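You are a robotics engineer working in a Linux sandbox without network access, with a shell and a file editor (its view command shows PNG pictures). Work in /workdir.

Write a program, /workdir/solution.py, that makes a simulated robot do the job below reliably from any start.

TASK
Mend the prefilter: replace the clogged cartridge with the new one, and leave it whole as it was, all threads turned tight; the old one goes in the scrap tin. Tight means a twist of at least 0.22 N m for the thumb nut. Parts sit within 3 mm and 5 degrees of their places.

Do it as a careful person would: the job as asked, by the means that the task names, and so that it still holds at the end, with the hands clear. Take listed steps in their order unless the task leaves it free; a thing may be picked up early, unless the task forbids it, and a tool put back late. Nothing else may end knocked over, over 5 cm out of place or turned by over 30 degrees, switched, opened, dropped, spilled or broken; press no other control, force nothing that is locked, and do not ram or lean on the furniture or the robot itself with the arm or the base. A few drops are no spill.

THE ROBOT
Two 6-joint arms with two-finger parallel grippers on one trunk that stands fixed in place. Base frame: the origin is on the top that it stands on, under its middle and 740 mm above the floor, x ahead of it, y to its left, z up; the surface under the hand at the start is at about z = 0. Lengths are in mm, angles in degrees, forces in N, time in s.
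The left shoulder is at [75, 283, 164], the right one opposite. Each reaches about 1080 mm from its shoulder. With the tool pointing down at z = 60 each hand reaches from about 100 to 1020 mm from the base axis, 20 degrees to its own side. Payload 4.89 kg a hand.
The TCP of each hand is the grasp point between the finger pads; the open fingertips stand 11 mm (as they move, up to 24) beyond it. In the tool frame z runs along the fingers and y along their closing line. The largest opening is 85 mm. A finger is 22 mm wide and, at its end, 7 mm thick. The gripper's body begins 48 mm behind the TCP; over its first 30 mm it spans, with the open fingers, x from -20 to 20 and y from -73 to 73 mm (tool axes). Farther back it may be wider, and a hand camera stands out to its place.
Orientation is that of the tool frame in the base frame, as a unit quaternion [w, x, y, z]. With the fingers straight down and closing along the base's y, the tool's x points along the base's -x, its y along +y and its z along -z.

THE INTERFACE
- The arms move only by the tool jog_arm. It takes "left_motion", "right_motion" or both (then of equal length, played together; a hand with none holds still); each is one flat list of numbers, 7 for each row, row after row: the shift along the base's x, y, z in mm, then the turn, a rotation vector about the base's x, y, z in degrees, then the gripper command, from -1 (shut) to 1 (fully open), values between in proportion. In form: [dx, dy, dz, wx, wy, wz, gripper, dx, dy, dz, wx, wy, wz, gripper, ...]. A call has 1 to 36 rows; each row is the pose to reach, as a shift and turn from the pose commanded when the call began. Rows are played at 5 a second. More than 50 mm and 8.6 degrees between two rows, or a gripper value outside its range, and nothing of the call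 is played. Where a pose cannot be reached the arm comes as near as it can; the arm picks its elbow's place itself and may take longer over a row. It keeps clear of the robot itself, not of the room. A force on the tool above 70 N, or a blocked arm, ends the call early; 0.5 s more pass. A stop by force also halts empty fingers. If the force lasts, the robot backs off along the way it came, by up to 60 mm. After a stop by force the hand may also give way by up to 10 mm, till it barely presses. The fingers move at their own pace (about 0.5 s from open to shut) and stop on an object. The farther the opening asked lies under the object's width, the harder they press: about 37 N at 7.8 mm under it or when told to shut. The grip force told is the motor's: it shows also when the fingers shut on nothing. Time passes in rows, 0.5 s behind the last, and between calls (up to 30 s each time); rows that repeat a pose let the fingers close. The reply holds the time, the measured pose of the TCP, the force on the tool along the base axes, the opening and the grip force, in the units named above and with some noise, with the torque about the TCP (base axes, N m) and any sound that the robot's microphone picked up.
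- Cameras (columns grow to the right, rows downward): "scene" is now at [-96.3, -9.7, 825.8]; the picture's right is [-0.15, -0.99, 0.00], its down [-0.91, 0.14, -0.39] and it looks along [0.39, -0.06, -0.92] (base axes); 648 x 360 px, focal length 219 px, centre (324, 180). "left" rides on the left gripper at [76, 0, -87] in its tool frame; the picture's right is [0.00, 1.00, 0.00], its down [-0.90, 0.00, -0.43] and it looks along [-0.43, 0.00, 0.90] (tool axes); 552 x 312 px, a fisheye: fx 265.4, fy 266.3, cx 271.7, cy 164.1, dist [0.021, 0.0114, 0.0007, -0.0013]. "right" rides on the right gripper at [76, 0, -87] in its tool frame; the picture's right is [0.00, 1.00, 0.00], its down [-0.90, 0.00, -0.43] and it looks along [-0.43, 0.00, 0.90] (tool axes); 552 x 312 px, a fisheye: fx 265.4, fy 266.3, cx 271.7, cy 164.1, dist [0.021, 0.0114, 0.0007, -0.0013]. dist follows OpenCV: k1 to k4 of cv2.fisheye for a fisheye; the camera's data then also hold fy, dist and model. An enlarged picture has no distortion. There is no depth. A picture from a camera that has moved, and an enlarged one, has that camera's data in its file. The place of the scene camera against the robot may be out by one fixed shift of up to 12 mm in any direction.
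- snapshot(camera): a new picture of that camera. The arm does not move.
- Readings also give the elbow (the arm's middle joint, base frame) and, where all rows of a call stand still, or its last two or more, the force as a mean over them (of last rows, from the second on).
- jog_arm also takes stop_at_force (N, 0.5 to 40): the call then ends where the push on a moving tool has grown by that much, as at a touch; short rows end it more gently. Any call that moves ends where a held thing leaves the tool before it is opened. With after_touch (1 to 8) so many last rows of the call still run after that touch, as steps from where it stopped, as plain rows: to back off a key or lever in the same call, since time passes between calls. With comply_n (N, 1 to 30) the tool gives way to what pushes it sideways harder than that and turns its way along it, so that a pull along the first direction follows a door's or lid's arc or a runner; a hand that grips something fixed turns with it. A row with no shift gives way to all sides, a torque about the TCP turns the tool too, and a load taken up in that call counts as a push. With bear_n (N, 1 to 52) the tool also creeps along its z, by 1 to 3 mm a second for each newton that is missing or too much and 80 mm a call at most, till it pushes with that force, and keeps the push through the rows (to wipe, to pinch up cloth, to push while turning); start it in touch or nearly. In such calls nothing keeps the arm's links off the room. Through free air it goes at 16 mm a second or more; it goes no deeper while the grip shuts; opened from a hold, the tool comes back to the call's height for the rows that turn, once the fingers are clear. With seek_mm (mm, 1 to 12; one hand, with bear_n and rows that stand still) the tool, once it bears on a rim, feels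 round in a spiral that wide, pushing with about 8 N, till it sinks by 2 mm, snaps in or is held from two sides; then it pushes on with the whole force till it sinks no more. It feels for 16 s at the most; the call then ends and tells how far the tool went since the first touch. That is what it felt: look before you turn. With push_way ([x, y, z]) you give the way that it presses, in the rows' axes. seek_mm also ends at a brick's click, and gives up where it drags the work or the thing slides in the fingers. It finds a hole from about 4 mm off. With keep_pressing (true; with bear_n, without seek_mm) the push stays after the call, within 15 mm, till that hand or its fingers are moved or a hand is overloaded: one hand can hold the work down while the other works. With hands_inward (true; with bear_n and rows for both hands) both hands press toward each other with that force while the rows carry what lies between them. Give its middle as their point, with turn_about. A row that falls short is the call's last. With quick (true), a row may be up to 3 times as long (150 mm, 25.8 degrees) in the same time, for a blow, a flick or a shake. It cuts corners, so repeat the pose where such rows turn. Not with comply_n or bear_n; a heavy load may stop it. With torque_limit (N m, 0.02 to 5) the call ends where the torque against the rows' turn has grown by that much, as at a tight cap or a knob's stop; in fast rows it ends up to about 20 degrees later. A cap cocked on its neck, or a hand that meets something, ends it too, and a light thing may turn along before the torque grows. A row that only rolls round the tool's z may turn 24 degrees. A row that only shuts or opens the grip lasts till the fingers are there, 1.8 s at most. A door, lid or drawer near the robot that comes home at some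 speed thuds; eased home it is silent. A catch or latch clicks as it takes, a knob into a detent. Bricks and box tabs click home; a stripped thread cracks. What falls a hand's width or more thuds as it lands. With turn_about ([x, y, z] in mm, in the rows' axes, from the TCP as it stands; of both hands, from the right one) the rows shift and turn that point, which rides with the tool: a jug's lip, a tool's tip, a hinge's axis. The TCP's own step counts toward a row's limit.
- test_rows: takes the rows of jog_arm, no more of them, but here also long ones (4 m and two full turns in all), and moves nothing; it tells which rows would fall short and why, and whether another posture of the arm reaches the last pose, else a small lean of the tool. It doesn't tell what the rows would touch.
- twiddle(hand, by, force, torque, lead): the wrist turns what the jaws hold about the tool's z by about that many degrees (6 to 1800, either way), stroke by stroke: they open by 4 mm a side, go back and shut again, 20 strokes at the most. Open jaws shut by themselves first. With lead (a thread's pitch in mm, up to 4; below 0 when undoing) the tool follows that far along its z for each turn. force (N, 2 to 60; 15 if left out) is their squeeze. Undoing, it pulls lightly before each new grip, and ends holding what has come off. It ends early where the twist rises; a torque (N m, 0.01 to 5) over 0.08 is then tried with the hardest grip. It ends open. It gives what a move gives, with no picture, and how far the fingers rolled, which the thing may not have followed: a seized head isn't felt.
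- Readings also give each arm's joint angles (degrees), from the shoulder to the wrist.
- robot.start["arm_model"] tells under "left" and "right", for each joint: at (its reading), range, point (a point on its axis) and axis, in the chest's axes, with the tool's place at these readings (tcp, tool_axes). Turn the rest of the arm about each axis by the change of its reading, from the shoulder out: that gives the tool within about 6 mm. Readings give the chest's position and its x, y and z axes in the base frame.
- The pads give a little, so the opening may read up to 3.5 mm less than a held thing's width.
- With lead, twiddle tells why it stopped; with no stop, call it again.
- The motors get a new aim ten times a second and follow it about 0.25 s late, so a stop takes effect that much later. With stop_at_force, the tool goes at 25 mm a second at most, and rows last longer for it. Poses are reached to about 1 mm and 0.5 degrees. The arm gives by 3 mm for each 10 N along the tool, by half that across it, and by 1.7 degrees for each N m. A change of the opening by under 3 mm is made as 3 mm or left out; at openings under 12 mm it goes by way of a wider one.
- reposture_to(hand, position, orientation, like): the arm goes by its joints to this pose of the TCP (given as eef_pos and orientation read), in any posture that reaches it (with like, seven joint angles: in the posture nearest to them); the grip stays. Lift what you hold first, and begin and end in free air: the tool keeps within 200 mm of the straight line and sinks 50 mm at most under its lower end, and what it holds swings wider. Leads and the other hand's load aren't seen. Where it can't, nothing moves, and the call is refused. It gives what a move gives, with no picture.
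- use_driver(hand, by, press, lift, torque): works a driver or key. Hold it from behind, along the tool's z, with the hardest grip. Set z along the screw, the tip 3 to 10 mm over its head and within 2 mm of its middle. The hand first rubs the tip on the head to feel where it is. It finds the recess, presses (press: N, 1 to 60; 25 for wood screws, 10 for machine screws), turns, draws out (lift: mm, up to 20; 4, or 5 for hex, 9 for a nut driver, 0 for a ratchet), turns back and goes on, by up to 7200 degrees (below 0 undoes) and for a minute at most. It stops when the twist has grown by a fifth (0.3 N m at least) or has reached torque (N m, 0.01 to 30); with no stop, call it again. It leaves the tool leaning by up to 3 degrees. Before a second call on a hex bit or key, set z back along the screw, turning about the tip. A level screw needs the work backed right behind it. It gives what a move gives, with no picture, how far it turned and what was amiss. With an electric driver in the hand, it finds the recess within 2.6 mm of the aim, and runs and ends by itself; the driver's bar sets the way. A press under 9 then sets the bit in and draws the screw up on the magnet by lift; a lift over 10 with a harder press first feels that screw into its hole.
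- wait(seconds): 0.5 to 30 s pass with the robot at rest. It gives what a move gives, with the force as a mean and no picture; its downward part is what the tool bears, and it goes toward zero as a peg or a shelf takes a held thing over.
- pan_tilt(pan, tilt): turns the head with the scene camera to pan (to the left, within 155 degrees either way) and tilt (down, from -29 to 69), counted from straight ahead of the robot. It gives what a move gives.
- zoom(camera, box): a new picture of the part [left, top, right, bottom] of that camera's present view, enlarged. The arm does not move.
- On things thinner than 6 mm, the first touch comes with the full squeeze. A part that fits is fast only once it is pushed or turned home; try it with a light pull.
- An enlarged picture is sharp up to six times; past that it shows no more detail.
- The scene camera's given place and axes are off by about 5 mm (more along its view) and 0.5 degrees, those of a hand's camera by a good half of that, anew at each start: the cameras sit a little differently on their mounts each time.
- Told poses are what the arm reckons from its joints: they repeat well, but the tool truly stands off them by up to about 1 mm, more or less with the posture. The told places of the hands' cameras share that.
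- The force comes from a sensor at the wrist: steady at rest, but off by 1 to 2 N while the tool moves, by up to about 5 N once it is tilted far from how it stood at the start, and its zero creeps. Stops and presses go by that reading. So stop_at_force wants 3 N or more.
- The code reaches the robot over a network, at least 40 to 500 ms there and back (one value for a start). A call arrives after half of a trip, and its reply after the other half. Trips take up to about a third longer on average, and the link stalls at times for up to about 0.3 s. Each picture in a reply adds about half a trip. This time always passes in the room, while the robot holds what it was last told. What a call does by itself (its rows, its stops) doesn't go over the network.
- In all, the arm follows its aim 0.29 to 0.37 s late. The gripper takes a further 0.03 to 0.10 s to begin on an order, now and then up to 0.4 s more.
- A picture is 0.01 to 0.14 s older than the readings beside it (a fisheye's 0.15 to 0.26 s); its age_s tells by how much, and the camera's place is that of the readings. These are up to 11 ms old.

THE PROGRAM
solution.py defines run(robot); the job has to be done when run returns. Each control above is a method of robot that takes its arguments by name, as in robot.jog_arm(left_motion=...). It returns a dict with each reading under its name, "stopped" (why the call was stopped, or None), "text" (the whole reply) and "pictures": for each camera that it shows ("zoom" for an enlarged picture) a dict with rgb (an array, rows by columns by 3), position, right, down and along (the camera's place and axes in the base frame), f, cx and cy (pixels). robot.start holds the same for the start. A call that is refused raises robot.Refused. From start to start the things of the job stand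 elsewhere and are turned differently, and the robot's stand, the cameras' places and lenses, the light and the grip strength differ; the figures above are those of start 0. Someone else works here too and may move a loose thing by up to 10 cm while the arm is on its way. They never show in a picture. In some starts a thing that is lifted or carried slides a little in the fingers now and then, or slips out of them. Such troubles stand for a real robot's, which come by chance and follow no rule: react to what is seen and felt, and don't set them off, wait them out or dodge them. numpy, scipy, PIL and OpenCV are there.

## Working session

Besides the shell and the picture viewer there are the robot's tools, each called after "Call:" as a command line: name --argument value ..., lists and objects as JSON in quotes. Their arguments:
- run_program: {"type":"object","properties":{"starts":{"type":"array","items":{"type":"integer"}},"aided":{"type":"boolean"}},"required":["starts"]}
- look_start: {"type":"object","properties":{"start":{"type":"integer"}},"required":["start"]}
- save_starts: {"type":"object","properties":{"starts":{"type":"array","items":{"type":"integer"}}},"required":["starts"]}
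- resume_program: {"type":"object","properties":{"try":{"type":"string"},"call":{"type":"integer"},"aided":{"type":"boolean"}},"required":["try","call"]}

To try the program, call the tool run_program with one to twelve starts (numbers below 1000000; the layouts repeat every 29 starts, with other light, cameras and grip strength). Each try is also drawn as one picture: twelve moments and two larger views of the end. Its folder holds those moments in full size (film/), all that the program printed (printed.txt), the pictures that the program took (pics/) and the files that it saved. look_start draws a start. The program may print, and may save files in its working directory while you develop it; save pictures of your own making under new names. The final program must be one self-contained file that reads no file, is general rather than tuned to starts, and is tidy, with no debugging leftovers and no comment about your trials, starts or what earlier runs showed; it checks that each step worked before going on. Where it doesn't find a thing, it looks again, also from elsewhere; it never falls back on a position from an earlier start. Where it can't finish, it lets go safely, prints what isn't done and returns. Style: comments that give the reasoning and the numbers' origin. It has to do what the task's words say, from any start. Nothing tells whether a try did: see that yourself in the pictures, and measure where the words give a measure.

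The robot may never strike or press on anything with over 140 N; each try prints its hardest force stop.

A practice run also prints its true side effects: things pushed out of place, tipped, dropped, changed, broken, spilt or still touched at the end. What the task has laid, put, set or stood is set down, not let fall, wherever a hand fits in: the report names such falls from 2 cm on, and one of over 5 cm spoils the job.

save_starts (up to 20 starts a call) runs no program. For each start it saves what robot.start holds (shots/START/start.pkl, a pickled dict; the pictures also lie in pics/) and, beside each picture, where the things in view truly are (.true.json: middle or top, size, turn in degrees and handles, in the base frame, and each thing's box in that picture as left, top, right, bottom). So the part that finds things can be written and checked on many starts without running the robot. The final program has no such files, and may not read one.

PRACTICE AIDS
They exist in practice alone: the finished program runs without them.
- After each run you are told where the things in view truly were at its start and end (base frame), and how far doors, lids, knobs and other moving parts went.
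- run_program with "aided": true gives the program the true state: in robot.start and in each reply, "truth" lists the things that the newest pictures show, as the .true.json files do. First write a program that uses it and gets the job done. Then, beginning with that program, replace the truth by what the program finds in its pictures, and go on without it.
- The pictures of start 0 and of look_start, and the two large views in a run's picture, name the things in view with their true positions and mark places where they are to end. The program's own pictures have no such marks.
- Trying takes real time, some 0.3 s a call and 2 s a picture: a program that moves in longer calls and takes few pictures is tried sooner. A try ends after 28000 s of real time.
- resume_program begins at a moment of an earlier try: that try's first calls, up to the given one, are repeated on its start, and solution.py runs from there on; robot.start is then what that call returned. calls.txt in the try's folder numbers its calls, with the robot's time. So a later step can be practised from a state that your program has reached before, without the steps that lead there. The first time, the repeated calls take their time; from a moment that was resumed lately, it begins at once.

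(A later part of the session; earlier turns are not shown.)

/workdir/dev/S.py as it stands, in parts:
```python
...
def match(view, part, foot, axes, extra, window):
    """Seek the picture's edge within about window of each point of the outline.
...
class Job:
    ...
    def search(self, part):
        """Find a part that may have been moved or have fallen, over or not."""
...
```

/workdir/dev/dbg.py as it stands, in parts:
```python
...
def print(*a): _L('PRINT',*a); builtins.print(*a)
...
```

```bash
cd /workdir && grep -hE "on rod|swivel mid" runs/031_*/log.txt | sed 's/  */ /g; s/np.float..//g' | cut -c1-150; grep -B3 "33.1 mm" runs/031_start9/log.txt | grep -v "grip\|clamp" | cut -c1-150;  grep -B5 -A2 "fell short" runs/031_start24/log.txt | sed 's/  */ /g'| cut -c1-260; sed -n '/clear_up/,$p' runs/031_start20/log.txt | grep -E "identified|reach.*lean|opening|Mishap|tin " | grep -v "310\. \]" | sed 's/  */ /g; s/|.*(/(/' | cut -c1-120 | head -22
```

```text
[279 #176] on rod True [344.6 115. 53.8] (0.8652662603330001, 9.403779487062705) ([336.0, 123.0, 121.0], 46.0, -91.0, 9)
[288 #181] on rod True [344.7 114.8 53.3] (0.8704600757517398, 9.517575412544529) ([336.0, 123.0, 121.0], 46.0, -91.0, 9)
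[401 #244] on rod True [340.4 119.9 120.3] (0.8704600757517398, 9.517575412544529) ([340.0, 120.0, 130.0], 121.0, -94.0, 0)
[868 #491] swivel mid [401.8 -4.9 218.7] tilt 89 skew 89 q 0.66 ([401.0, -5.0, 218.0], 190.0, 147.0, 90)
[875 #493] swivel mid [507.7 29.9 450.2] tilt 44 skew 89 q 0.61 ([508.0, 29.0, 450.0], 396.0, -22.0, 46)
[303 #173] on rod True [346.2 120.6 52.9] (0.8130276968464619, 9.475758032452498) ([335.0, 118.0, 121.0], 47.0, -87.0, 10)
[313 #178] on rod True [345.6 121.4 53.3] (0.8227257989709954, 9.2731958330531) ([335.0, 118.0, 121.0], 47.0, -87.0, 10)
[438 #244] on rod True [340.7 120.5 120.2] (0.8227257989709954, 9.2731958330531) ([340.0, 120.0, 130.0], 121.0, -87.0, 0)
[1020 #523] swivel mid [397.1 12.4 222. ] tilt 89 skew 89 q 0.65 ([395.0, 12.0, 218.0], 184.0, -51.0, 90)
[1025 #525] swivel mid [520.3 50.8 429.1] tilt 44 skew 89 q 0.63 ([518.0, 48.0, 428.0], 370.0, 5.0, 135)
[269 #148] on rod False [290.3 123.4 0. ] (0.3515440716488139, 8.00925013673554) ([165.0, 383.0, 11.0], 0.0, 173.0, 180)
[252 #148] on rod False [337.4 119.5 0. ] (0.3932405071099628, 16.243686757825262) ([35.0, 161.0, 11.0], 0.0, 137.0, 180)
[389 #205] on rod True [341.7 123.2 53.6] (0.7621147160336808, 8.589083405414215) ([339.0, 115.0, 121.0], 47.0, -94.0, 10)
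[399 #210] on rod True [341.8 122.2 53.3] (0.7433529192573987, 8.429619811358261) ([339.0, 115.0, 121.0], 47.0, -94.0, 10)
[858 #403] swivel mid [168.9 262. 217.5] tilt 90 skew 100 q 0.70 ([169.0, 262.0, 218.0], 189.0, -47.0, 90)
[866 #405] swivel mid [515.1 40.1 420.3] tilt 50 skew 100 q 0.79 ([515.0, 41.0, 421.0], 372.0, 151.0, 50)
[1130 #523] swivel mid [ 35.6 160. 203.4] tilt 176 skew 176 q 0.86 ([35.0, 160.0, 205.0], 194.0, 137.0, 179)
[1138 #526] swivel mid [514.2 36.7 428.6] tilt 90 skew 175 q 0.89 ([514.0, 39.0, 430.0], 406.0, 149.0, 92)
[272 #144] on rod False [345.1 67.8 0. ] (0.39049737162881865, 7.865627573816868) ([452.0, 55.0, 13.0], -13.0, 108.0, 51)
[340 #175] on rod True [340.8 73.3 53.9] (0.7594781619479546, 7.7489446092905085) ([340.0, 65.0, 121.0], 49.0, -89.0, 9)
[351 #180] on rod True [340.6 73.1 53.8] (0.774286407242545, 7.677812367417459) ([340.0, 65.0, 121.0], 49.0, -89.0, 9)
[1127 #520] swivel mid [262.4 -7.4 221.5] tilt 90 skew 95 q 0.89 ([262.0, -8.0, 223.0], 190.0, -138.0, 90)
[1134 #522] swivel mid [499.2 11.7 435.3] tilt 48 skew 95 q 0.89 ([499.0, 12.0, 436.0], 382.0, -40.0, 47)
[255 #164] on rod True [339.2 20.4 25.8] None ([340.0, 21.0, 94.0], 26.0, -90.0, 0)
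[287 #186] on rod True [335.4 21.5 53.3] (0.7755237828007244, 8.36141770511213) ([344.0, 18.0, 121.0], 47.0, -97.0, 9)
[296 #191] on rod True [335.6 20.6 53. ] (0.7795811118746162, 8.097952997443027) ([344.0, 18.0, 121.0], 47.0, -97.0, 9)
[321 #205] on rod True [335.3 19.6 53. ] (0.7679241298466589, 8.30572754939296) ([344.0, 17.0, 121.0], 47.0, -94.0, 10)
[416 #262] on rod True [340.4 19.4 119.9] (0.7679241298466589, 8.30572754939296) ([340.0, 20.0, 130.0], 121.0, -91.0, 0)
[942 #544] swivel mid [ 440.6 -130.4 217.2] tilt 90 skew 90 q 0.86 ([441.0, -130.0, 218.0], 187.0, -50.0, 90)
[946 #546] swivel mid [518.8 46. 426.8] tilt 46 skew 91 q 0.85 ([519.0, 46.0, 427.0], 373.0, -98.0, 134)
[300 #192]    reach left P([352.3  12.6 197.6] yaw -25 lean 0) 0 of 67
[314 #199] PRINT Mishap: the jaws shut to 33.1 mm, which is not the housing.
--
[369 #230]    inspect housing exp [453.  144.5   0. ] -> [453.  144.2   0.1] dtilt 0.0 q 0.88  ([454.0, 145.0, 68.0], 0.0, -113.0, 0)
[382 #239] PRINT Mishap: the jaws shut to 33.1 mm, which is not the housing.
--
[610 #370]    inspect housing exp [452.9 143.9   0. ] -> [452.7 144.4   0. ] dtilt 0.0 q 0.90  ([453.0, 145.0, 68.0], 0.0, -113.0, 0)
[622 #379] PRINT Mishap: the jaws shut to 33.1 mm, which is not the housing.
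[774 #367] check_grasp left
[774 #368] inspect thumb nut exp [410.5 228.6 199.3] -> [409.2 228.9 200.4] dtilt 0.3 q 0.73 spin 11.9 ([411.0, 229.0, 210.0], 198.0, -21.0, 1)
[774 #368] grasp top [-5. 0.2 5.9] [-34. -0.3]
[789 #372] stop {'stop_at_force': 4} [403.1 229. 25.2] yaw 0.0 [1.4, 0.2, 0.9] ([412.0, 229.0, 11.0], 0.0, -21.0, 0)
[793 #374] TEXT ["left hand out of reach, approached as far as the arm can: row 3 (row 3: the arm would meet the robot's body; short by 9.0 mm and 0.0 degrees)"]
[793 #374] PRINT Mishap: the left arm fell short of [380. 229. 57.].
[793 #374] free_hand left
[796 #375] fasten left
[883 #467] tin [427.5 -68. 0. ] 120 0.72
[887 #470] tin [427.5 -72.5 0. ] 120 0.95
[899 #476] identified True ([378.0, 32.0, 24.0], -7.0, -53.0, 90)
[905 #477] reach left P([364.5 1.7 25.3] yaw 38 lean 0) 0 of 132
[930 #485] PRINT Mishap: the jaws shut to 50.5 mm, which is not the clogged cartridge.
[933 #487] tin [436.5 -63.5 0. ] 128 0.95
[937 #490] tin [436.5 -65. 0. ] 128 0.97
[950 #496] identified True ([382.0, 26.0, 23.0], -6.0, -53.0, 90)
[956 #497] reach left P([392.5 10.6 34.5] yaw 37 lean 15) 11 of 132
[972 #503] PRINT Mishap: the fingers met something beside the clogged cartridge.
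[975 #505] tin [436.5 -62. 0. ] 128 0.97
[979 #508] tin [436.5 -65. 0. ] 128 0.97
[992 #514] identified True ([386.0, 22.0, 24.0], -8.0, -52.0, 90)
[996 #515] reach left P([396.9 10.2 25.3] yaw -142 lean 0) 12 of 132
[1015 #520] opening 49.2 [0.0, 0.5, 0.9]
[1025 #524] reach left P([520. 50. 430.] yaw -120 lean 44) 0 of 8
[1041 #534] opening 46.8 [-4.1, -6.7, -1.1]
[1055 #539] reach right P([436.5 -65. 106. ] yaw 0 lean 0) 0 of 75
[1055 #540] tin [528. -32. 0.] 64 0.35
[1055 #540] PRINT Mishap: the tin is not where it was.
[1062 #543] reach right P([410.6 271.9 105.4] yaw 0 lean 3) 0 of 30
[1062 #544] tin [373.5 50.5 0. ] 24 0.27
```

```bash
cd /workdir && python - <<'E'
import glob,re,collections
R=collections.defaultdict(list)
for f in glob.glob('runs/0[23][0-9]_*/log.txt'):
    if int(f[5:8])<26: continue
    last=None;ctx=None
    for l in open(f):
        m=re.match(r'\[\S+ \S+\] (\w+)',l)
        if m and m[1] in('grip_askew','take_from','grip','unscrew','screw_on'): ctx=m[1]
        m=re.search(r'clamp \w+ (.*) ([\d.]+)$',l)
        if m: last=(m[1],m[2],ctx)
        m=re.search(r'opening ([\d.]+)',l) or re.search(r'shut to ([\d.]+)',l)
        if m: R[last].append(float(m[1]))
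for k,v in sorted(R.items()): print(k,sorted(collections.Counter(v).items()))
E
```

```text
('clogged cartridge', '47.4', 'grip_askew') [(46.4, 4), (46.5, 1), (46.7, 2), (46.8, 2), (47.1, 1), (47.2, 1), (47.3, 1), (47.5, 1), (47.6, 2), (47.7, 1), (47.9, 1), (48.0, 1), (49.2, 5), (50.5, 1)]
('clogged cartridge', '47.9', 'grip') [(47.2, 1), (47.3, 1), (47.9, 3), (48.0, 19), (48.1, 5)]
('clogged cartridge', '47.9', 'grip_askew') [(47.5, 1)]
('clogged cartridge', '47.9', 'take_from') [(0.0, 1), (2.0, 1), (46.5, 2), (46.8, 2), (47.5, 1), (47.6, 2), (47.7, 1), (48.1, 2)]
('housing', '36.1', 'grip') [(33.1, 3), (33.2, 3), (34.4, 1), (34.5, 1), (34.6, 1), (34.9, 2), (35.2, 2), (35.7, 2), (35.8, 1), (35.9, 3), (36.0, 34), (36.1, 4)]
('housing', '36.1', 'grip_askew') [(33.1, 1), (33.6, 1), (34.5, 1), (35.2, 1), (36.0, 2)]
('housing', '36.1', 'take_from') [(36.0, 1)]
('housing', '66', 'grip_askew') [(65.6, 3)]
('new cartridge', '47.4', 'grip_askew') [(45.8, 1), (46.4, 1), (46.5, 1), (46.8, 1), (47.1, 1), (47.2, 2), (47.4, 1), (47.5, 2), (47.6, 2), (48.0, 1)]
('new cartridge', '47.9', 'grip') [(46.4, 3), (46.7, 1), (46.8, 4), (47.1, 1), (47.2, 2), (47.5, 2), (47.6, 1), (47.7, 1), (48.0, 11), (48.1, 1)]
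('new cartridge', '47.9', 'take_from') [(46.4, 1), (46.8, 1), (47.1, 1), (47.6, 2), (48.0, 2)]
('sealing disc', '22.0', 'grip') [(20.3, 1), (20.4, 2), (20.5, 1), (21.1, 1), (21.2, 4), (21.5, 2), (21.8, 1), (21.9, 4), (22.0, 26), (22.1, 8)]
('sealing disc', '22.0', 'grip_askew') [(20.5, 1), (21.6, 1)]
('sealing disc', '22.0', 'take_from') [(22.0, 2), (22.1, 1)]
('sealing disc', '50', 'grip_askew') [(48.8, 1), (49.2, 1), (49.7, 1)]
('thumb nut', '37.6', 'grip') [(37.1, 6), (37.2, 21), (37.4, 9), (37.5, 37), (37.6, 79), (37.7, 43), (37.8, 10)]
('thumb nut', '37.6', 'grip_askew') [(37.5, 2), (37.9, 1)]
('thumb nut', '37.6', 'take_from') [(37.5, 1), (37.6, 3)]
('thumb nut', '37.6', 'unscrew') [(37.1, 9), (37.2, 28), (37.3, 2), (37.4, 14), (37.5, 25), (37.6, 101), (37.7, 46), (37.8, 7)]
('thumb nut', '37.7', 'grip_askew') [(37.6, 4), (38.0, 1)]
```

```bash
cd /workdir && wc -l src/*.py && cat dev/mk.sh && cat src/a_head.py && cat src/c_arm.py
```

```text
  106 src/a_head.py
  396 src/b_vision.py
  356 src/c_arm.py
  782 src/d_job.py
 1640 total
#!/bin/sh
# mk.sh [extra dev files...]  -> solution.py
cd /workdir; cat src/[a-z]_*.py "$@" > solution.py; cat src/[a-z]_*.py > dev/S.py
"""Mend the rainwater prefilter.

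The filter is a stack on a threaded rod that stands in a base screwed to the
bench: cartridge, sealing disc, housing, thumb nut.  The program takes the
stack apart, stands the parts on free bench, puts the clogged cartridge in the
scrap tin, builds the stack up again round the new one and tightens the nut.

The head camera finds things roughly.  Each hand camera is calibrated on the
filter itself and then measures every part before it is gripped, while it is
held and after it is put down.  Whatever is let go is first felt to stand.

Lengths are in mm, angles in degrees, forces in N and twists in N m, in the
base frame unless a comment says otherwise.
"""
from collections import namedtuple
from copy import copy
from itertools import product

import cv2
import numpy as np
from scipy.optimize import least_squares
from scipy.spatial.transform import Rotation

# ---------------------------------------------------------------- the things

# Every part is round about its own z, with z = 0 at its foot.  The sizes are
# the parts' own, as measured in close-up pictures.
#   face    inner radius, outer radius and height of a ring of plain colour
#   solids  the cylinders it is made of, the widest first: radius, bottom, top
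#           and the depth of the nut's six lobes
#   bore    radius of the hole in its foot
#   edges   what shows sharply from above: radius, height, which half, lobes
#   seat    height of the foot over the bench when the part is fitted
#   lift    height of the TCP over the part's top in the grip: the fingertips
#           reach 22 past the TCP and must stop short of the next shoulder
#   width   what the jaws read when they hold it
#   rests   how it can come to rest: tilt, and height of the foot over the bench
Part = namedtuple('Part', 'name colour height face solids bore edges seat lift width rests')

NUT = Part('thumb nut', 'red', 22, (0, 15, 21), ((17.6, 12, 21, 1.25), (9, 0.5, 12, 0)), 4.3,
           ((17.45, 20.9, 'far', 1.25), (17.7, 13.8, 'near', 1.25)),
           162, 6, 37.6, ((0, 0), (51, 6.5), (90, 19), (180, 22)))
HOUSING = Part('housing', 'blue', 136, (19, 31, 121), ((33, 0, 121, 0), (18, 121, 135.5, 0)), 0,
               ((33, 118, 'near', 0), (32.9, 121.1, 'far', 0), (17.2, 136, 'all', 0),
                (4.55, 136, 'all', 0)), 26, 10, 36.1, ((0, 0), (90, 33)))
DISC = Part('sealing disc', 'black', 18, (7, 23, 3), ((25, 0, 3, 0), (11, 3, 17.5, 0)), 5.6,
            ((24.9, -0.3, 'near', 0), (25, 2.8, 'far', 0), (10.2, 17.8, 'all', 0),
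             (4.55, 17.8, 'all', 0)), 121, 12, 22.0, ((0, 0), (136, 20), (180, 18)))
OLD = Part('clogged cartridge', 'brown', 95, (13, 22, 95), ((23.7, 0, 95, 0),), 0,
           ((23.2, 95, 'all', 0), (9.5, 93, 'all', 0), (24, 95, 'flanks', 0)),
           26, 7, 47.9, ((0, 0), (90, 24)))
NEW = OLD._replace(name='new cartridge', colour='white')
# The whole filter as it shows from above: the nut's head over the housing's cap.
FILTER = Part('prefilter', 'red', 184, (0, 15, 183), ((17.6, 147, 183, 1.25),), 0,
              ((17.45, 182.9, 'far', 1.25), (17.7, 175.8, 'near', 1.25),
               (33, 144, 'near', 0), (32.9, 147.1, 'far', 0)), 0, 0, 0, ())

ROD_TOP = 174
PITCH = 1.0                              # the rod is M6
TIN_RIM, TIN_FLOOR = 35, 4               # heights
TIN_SIZE = np.array([146, 116])          # between the middles of its walls

# Colours against the grey bench, which cancels the light's and the camera's
# cast: log(red / green), log(blue / green), log brightness, and how far each
# strays between light and shade.
COLOURS = {'red': ((0.68, -0.04, -0.16), (0.25, 0.2, 1.0)),
           'blue': ((-0.2, 0.31, -0.3), (0.13, 0.15, 0.8)),
           'brown': ((0.3, -0.23, -0.47), (0.12, 0.12, 0.8)),
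           'black': ((0.0, 0.04, -0.65), (0.1, 0.1, 0.4)),
           'white': ((0.03, -0.04, 0.3), (0.1, 0.1, 0.6))}

UP = np.array([0.0, 0.0, 1.0])
PLUMB = np.eye(3)


class Mishap(Exception):
    """A step went wrong in a way that a fresh look and another go may mend."""


def turn(degrees):
    """The matrix of a rotation vector."""
    return Rotation.from_rotvec(degrees, degrees=True).as_matrix()


def swing(start, end):
    """The matrix of the shortest turn from one direction to another."""
    return Rotation.align_vectors([end], [start])[0].as_matrix()


def between(a, b):
    """The angle of two unit vectors."""
    return float(np.degrees(np.arccos(np.clip(a @ b, -1, 1))))


def at_height(point, z):
    return np.array([point[0], point[1], z], float)


def apart(a, b):
    """The distance of two points as seen from above."""
    return float(np.hypot(a[0] - b[0], a[1] - b[1]))


def tilt_of(axes):
    return between(axes[:, 2], UP)


# -------------------------------------------------------------------- an arm

DOWN = np.diag([-1.0, 1.0, -1.0])       # tool axes at yaw 0: the camera is on the robot's side
TRAVEL = 310        # TCP height at which the fingertips clear the 265 mm leaflet
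CARRY = 195         # height of a carried part's foot: clear of the whole filter
TIPS = 22.5         # how far the fingertips reach past the TCP when they hold a part
HOVER = 45          # TCP over a part's top for a close-up, with the fingertips still clear
PLAY = 18           # how much wider than a part the jaws open round it
# Out of the head camera's view and of the other arm's way.
REST = {'left': np.array([480.0, 400, 430]), 'right': np.array([480.0, -260, 430])}

# A wall runs close along the right arm's base, and test_rows knows nothing of
# the room.  So the right elbow and wrist, some 65 mm thick about their middles,
# stay within 45 mm of the base's axis on that side.
WALL_LIMIT = -465
# Where the straight way is barred, the hand comes upright and goes round by one of these.
DETOURS = (420, 50), (400, -250)

# The TCP's position, the tool's turn about the vertical (counted on past 180, as
# the wrist has to turn) and its lean in its own axes.
Pose = namedtuple('Pose', 'position yaw lean', defaults=[PLUMB])


def axes_of(pose):
    return turn(pose.yaw * UP) @ DOWN @ pose.lean


def pose_of(position, axes, about=0):
    """The pose with these tool axes whose yaw is nearest to about."""
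    _, _, z, w = Rotation.from_matrix(axes @ DOWN).as_quat()
    yaw = 2 * np.degrees(np.arctan2(z, w))
    yaw += 360 * round((about - yaw) / 360)
    return Pose(position, yaw, DOWN @ turn(-yaw * UP) @ axes)


def pointing(position, yaw, way):
    """The pose whose tool is swung from straight down till it points this way."""
    return Pose(position, yaw, swing(UP, way @ turn(yaw * UP) @ DOWN))


def moved(pose, shift):
    return pose._replace(position=pose.position + shift)


def backed(pose, distance):
    return moved(pose, -distance * axes_of(pose)[:, 2])


def hand_balls(pose, opening):
    """The hand as balls: their middles and radii.  The last six are the wrist, any way round."""
    half = opening / 2
    balls = [(x, side * y, z, radius) for side in (1, -1) for x, y, z, radius in (
        (6, half + 4, 18, 4), (-6, half + 4, 18, 4), (6, half + 5, 6, 5), (-6, half + 5, 6, 5),    # pads
        (0, half + 10, -8, 11), (0, half / 2 + 32, -35, 20), (0, 45, -63, 22))]                    # links
    balls += [(0, 0, -68, 20), (0, 0, -120, 45), (0, 0, -180, 45), (76, 0, -87, 32)]   # body, camera
    balls += [(*turn(bearing * UP)[:2, 0] * 100, -242, 60) for bearing in range(0, 360, 60)]
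    balls = np.array(balls, float)
    return pose.position + balls[:, :3] @ axes_of(pose).T, balls[:, 3]


def line(start, goal, step, sweep):
    """Poses from start to goal, at most step mm and sweep degrees apart."""
    lean = Rotation.from_matrix(start.lean.T @ goal.lean).as_rotvec(degrees=True)
    shift, yaw = goal.position - start.position, goal.yaw - start.yaw
    count = int(max(np.linalg.norm(shift) / step, (abs(yaw) + np.linalg.norm(lean)) / sweep)) + 1
    return [Pose(start.position + k * shift, start.yaw + k * yaw, start.lean @ turn(k * lean))
            for k in np.arange(1, count + 1) / count]


def rightmost_joint(pose):
    """The least y of the right arm's elbow and wrist at this pose.

    The lengths are those of robot.start['arm_model']: the arm turns about
    (60, -420) with its shoulder 164 high; upper arm 425, forearm 392; the wrist
    then steps 133 to the left, 100 ahead and 242 along the tool to the TCP.
    """
    tool = axes_of(pose)[:, 2]
    wrist = pose.position - 242 * tool - (60, -420, 164)
    bearing = np.arctan2(wrist[1], wrist[0]) - np.arcsin(min(1, 133 / np.hypot(*wrist[:2])))
    ahead = np.array([np.cos(bearing), np.sin(bearing), 0])
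    step = np.cross(tool, np.cross(UP, ahead))
    wrist -= 100 * step / np.linalg.norm(step)
    out, span = wrist @ ahead, np.hypot(wrist @ ahead, wrist[2])
    bend = np.arccos(np.clip((425 ** 2 + span ** 2 - 392 ** 2) / (2 * 425 * span), -1, 1))
    elbow = 425 * np.cos(np.arctan2(wrist[2], out) + bend)
    return -420 + min(elbow * ahead[1], out * ahead[1])


class Arm:
    """One arm with its gripper and camera.  readings is shared by both arms."""

    def __init__(self, robot, readings, side):
        self.robot, self.readings, self.side = robot, readings, side
        self.grip = 1.0                         # the gripper's standing order
        self.held = None                        # the part in the fingers
        self.width = 0                          # where they hold it
        self.grasp = None                       # its foot and its axis, in the tool frame
        self.rod = None                         # the rod's foot as this arm measures it
        self.trail = []                         # the corners of its ways since it last rested
        picture = self.call('snapshot', camera=side)['pictures'][side]
        self.mount = np.r_[(picture['position'] - self.tcp) @ self.tool, 0, 0, 0]
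        self.first_view = self.view(picture)

    # What the arm tells.

    @property
    def tcp(self):
        return np.array(self.readings[self.side + '_eef_pos'], float)

    @property
    def tool(self):
        w, x, y, z = self.readings[self.side + '_orientation']
        return Rotation.from_quat([x, y, z, w]).as_matrix()

    @property
    def opening(self):
        return self.readings[self.side + '_grip_width']

    def joint(self, index):
        """The first or last joint's angle; the two arms count them opposite ways round."""
        return self.readings[self.side + '_joint angles'][index] * (1 if self.side == 'left' else -1)

    @property
    def pose(self):
        return pose_of(self.tcp, self.tool, about=self.joint(-1) - self.joint(0))

    @property
    def foot(self):
        """Where the held part's foot is."""
        return self.tcp + self.tool @ self.grasp[0]

    @property
    def part_axes(self):
        return self.tool @ swing(-UP, self.grasp[1]) @ DOWN

    @property
    def skew(self):
        """The held part's angle against a square grip from above."""
        return between(self.grasp[1], -UP)

    @property
    def hang(self):
        """How far the fingertips or what they hold reach down from the TCP."""
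        return max(24, self.tcp[2] - lowest(self.held, self.foot, self.part_axes)) if self.held else 24

    @property
    def slipped(self):
        return self.held is not None and self.opening < self.width - 5

    def call(self, control, **arguments):
        try:
            reply = getattr(self.robot, control)(**arguments)
        except self.robot.Refused as refusal:
            raise Mishap(f'{control} was refused: {refusal}') from refusal
        self.readings.update(reply)
        return reply

    # Looking.

    def view(self, picture):
        return View(picture, (self.tcp, self.tool, self.opening), self.mount)

    def snapshot(self):
        return self.view(self.call('snapshot', camera=self.side)['pictures'][self.side])

    def close_up(self, point, radius):
        # The camera rides on the tool, so the first picture tells where a point shows.
        first = self.first_view
        point = first.hand[0] + first.hand[1] @ ((point - self.tcp) @ self.tool)
        half = radius * first.picture['f'] / np.linalg.norm(point - first.camera()[0])
        pixel, size = first.project(point), first.log.shape[1::-1]
        box = np.r_[np.maximum(pixel - half, 0), np.minimum(pixel + half, size)]
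        reply = self.call('zoom', camera=self.side, box=[int(edge) for edge in box])
        return self.view(reply['pictures']['zoom'])

    def inspect(self, part, foot, axes=PLUMB, rise=2, tilt=0):
        """Measure a part that should be about there; None if it isn't."""
        view = self.close_up(foot + (part.height - 10) * axes[:, 2], part.face[1] + 28)
        seen = measure(view.turned(axes), part, foot @ axes, rise, tilt)
        return seen and seen._replace(foot=axes @ seen.foot, axes=axes @ seen.axes)

    # Moving.

    def rows(self, poses):
        numbers, last = [], np.zeros(3)
        for pose in poses:
            vector = Rotation.from_matrix(axes_of(pose) @ self.tool.T).as_rotvec(degrees=True)
            if vector @ last < -90 ** 2:        # past half a turn: keep counting on
                vector *= 1 - 360 / np.linalg.norm(vector)
            numbers += [*(pose.position - self.tcp), *vector, self.grip]
            last = vector
        return [float(number) for number in numbers]

    def play(self, numbers, **options):
        """Run rows.  Tells whether one of the options' limits ended them."""
        stopped = self.call('jog_arm', **{self.side + '_motion': numbers}, **options)['stopped']
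        if self.slipped:
            raise Mishap(f'the {self.held.name} slipped out of the fingers')
        if stopped and not options:
            raise Mishap(f'the {self.side} arm was stopped: {stopped}')
        return bool(stopped)

    def go(self, goal, speed=150, **options):
        """Move straight to a pose, and tell whether a limit ended the move first."""
        # Five rows a second; the last pose is repeated while the arm catches up.
        poses = line(self.pose, goal, speed / 5, 8) + [goal]
        for first in range(0, len(poses), 36):
            if self.play(self.rows(poses[first:first + 36]), **options):
                return True
        if np.linalg.norm(self.tcp - goal.position) > 6:
            raise Mishap(f'the {self.side} arm fell short of {goal.position.round()}')
        return False

    def settle(self, goal, speed=60):
        """Go to a pose in free air and trim away what the arm is off by."""
        for _ in range(3):
            self.go(goal, speed)
            off = Rotation.from_matrix(axes_of(goal) @ self.tool.T).magnitude()
            if np.linalg.norm(self.tcp - goal.position) < 0.35 and np.degrees(off) < 0.3:
                return

    def feel(self, goal, force, speed=25):
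        """Move slowly toward a pose.  Tells whether something was met with this force."""
        return self.go(goal, speed, stop_at_force=force)

    def shifted(self, shift):
        return moved(self.pose, shift)

    def lower(self, goal):
        """Come down through what should be free air, feeling for what may have been put there."""
        if self.tcp[2] > CARRY + self.hang > goal.position[2]:
            self.go(goal._replace(position=at_height(goal.position, CARRY + self.hang)))
        if self.feel(goal, 10):
            raise Mishap(f'something is in the way at {self.tcp.round()}')

    def raised(self, pose, to):
        """The pose, no lower than the hand has to be on its way to that point."""
        height = TRAVEL
        if self.held:
            # The lower a part is carried, the less comes of a fall.  Only far behind
            # the filter has the leaflet, which slopes back, risen to that height.
            low = CARRY + self.hang
            height = low if max(self.tcp[0], to[0]) < self.rod[0] + 190 else max(low, TRAVEL)
        return moved(pose, max(height - pose.position[2], 0) * UP)

    def rise(self):
        self.travel([self.raised(self.pose, self.tcp)])

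    def route(self, goal, back=0):
        """The corners of a way up and over everything to above a pose, or None if there is none.

        The pose itself has to be in reach too, and the last back mm along its tool.
        """
        here, near = self.pose, backed(goal, back)
        up, over = (self.raised(pose, near.position) for pose in (here, near))
        detours = [[self.raised(here, point)._replace(lean=PLUMB),
                    self.raised(Pose(at_height(point, 0), 0), near.position), over]
                   for point in DETOURS[:1 if self.side == 'left' else 2]]
        for way in ([up, over], *detours):
            corners = [here, *way, near, goal]
            poses = [pose for start, end in zip(corners, corners[1:]) for pose in line(start, end, 70, 30)]
            if self.side == 'right':
                # An arm that stands past the limit already may come back from it.
                limit = min(WALL_LIMIT, rightmost_joint(here) - 5, rightmost_joint(up) - 5)
                if min(map(rightmost_joint, poses)) < limit:
                    continue
            rows = self.rows(poses[::-1][::len(poses) // 37 + 1][::-1])
            if 'every row is in reach' in self.robot.test_rows(**{self.side + '_motion': rows}):
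                return way
        return None

    def travel(self, way):
        if len(line(self.pose, way[0], 2, 2)) > 1:
            self.go(way[0], 80 if self.held else 150)
        for corner in way[1:]:
            self.go(corner, 120 if self.held else 200)
        self.trail += way

    def travel_to(self, goal):
        way = self.route(goal)
        if way is None:
            raise Mishap(f'the {self.side} arm has no way to {goal.position.round()}')
        self.travel(way)

    def way_home(self):
        """A way to the rest.  Where there is none, the hand first goes back the way it came."""
        while (way := self.route(Pose(REST[self.side], 0))) is None:
            if not self.trail:
                raise Mishap(f'the {self.side} arm has no way back')
            self.go(self.trail.pop(), 80)
        return way

    def rest(self):
        if np.linalg.norm(self.tcp - REST[self.side]) > 10:
            self.travel(self.way_home())
            self.trail = []

    # The wrist, for the nut.  Angles count anticlockwise as seen from above.

    def spin(self, angle, step=24, lead=0, **options):
        """Roll the tool, following a thread of this lead.  Tells whether a limit ended it."""
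        count = int(abs(angle) / (step - 0.1)) + 1
        axis, numbers = -self.tool[:, 2], []
        for k in np.arange(1, count + 1) / count:
            numbers += [*(k * angle / 360 * lead * axis), *(k * angle * axis), self.grip]
        return self.play([float(number) for number in numbers], **options)

    def wind_to(self, wrist):
        self.spin(wrist - self.joint(-1))

    # The fingers.

    def set_jaws(self, grip):
        self.grip = float(np.clip(grip, -1, 1))
        self.play([0, 0, 0, 0, 0, 0, self.grip] * 3)

    def open_for(self, width):
        self.held, opening = None, min(width + PLAY, 85)
        for _ in range(2):
            self.set_jaws(opening / 42.5 - 1)
            if abs(self.opening - opening) < 6:
                return
        raise Mishap('the jaws do not open')

    def clamp(self, part, width):
        for _ in range(2):
            self.set_jaws(-1)
            if abs(self.opening - width) < 3:
                self.held, self.width = part, width
                self.grasp = (part.height + part.lift) * UP, -UP
                return
        raise Mishap(f'the jaws shut to {self.opening} mm, which is not the {part.name}')

    def check_grasp(self):
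        """See how the part sits in the fingers now, for it may have slid.  Tells whether it shows."""
        seen = self.inspect(self.held, self.foot, self.part_axes, rise=4, tilt=6)
        if seen:
            self.grasp = (seen.foot - self.tcp) @ self.tool, seen.axes[:, 2] @ self.tool
        return seen is not None

    def check_swivel(self):
        """The same for a part that is held crosswise, which may have swivelled between the pads."""
        part, foot, axes = self.held, self.foot, self.part_axes
        view = self.close_up(middle_of(part, foot, axes), part.height / 2 + 30)
        swivels = [turn(angle * self.tool[:, 1]) for angle in (0, -12, 12, -24, 24)]
        seen = best_fit([view], part._replace(edges=()),
                        [(self.tcp + swivel @ (foot - self.tcp), swivel @ axes) for swivel in swivels])
        if seen.quality > 0.55:
            self.grasp = (seen.foot - self.tcp) @ self.tool, seen.axes[:, 2] @ self.tool

    def holding_at(self, foot, yaw):
        """The pose in which the held part stands upright with its foot there."""
        own_foot, axis = self.grasp
        pose = Pose(foot, yaw, swing(axis, -UP))
        return moved(pose, -axes_of(pose) @ own_foot)
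```

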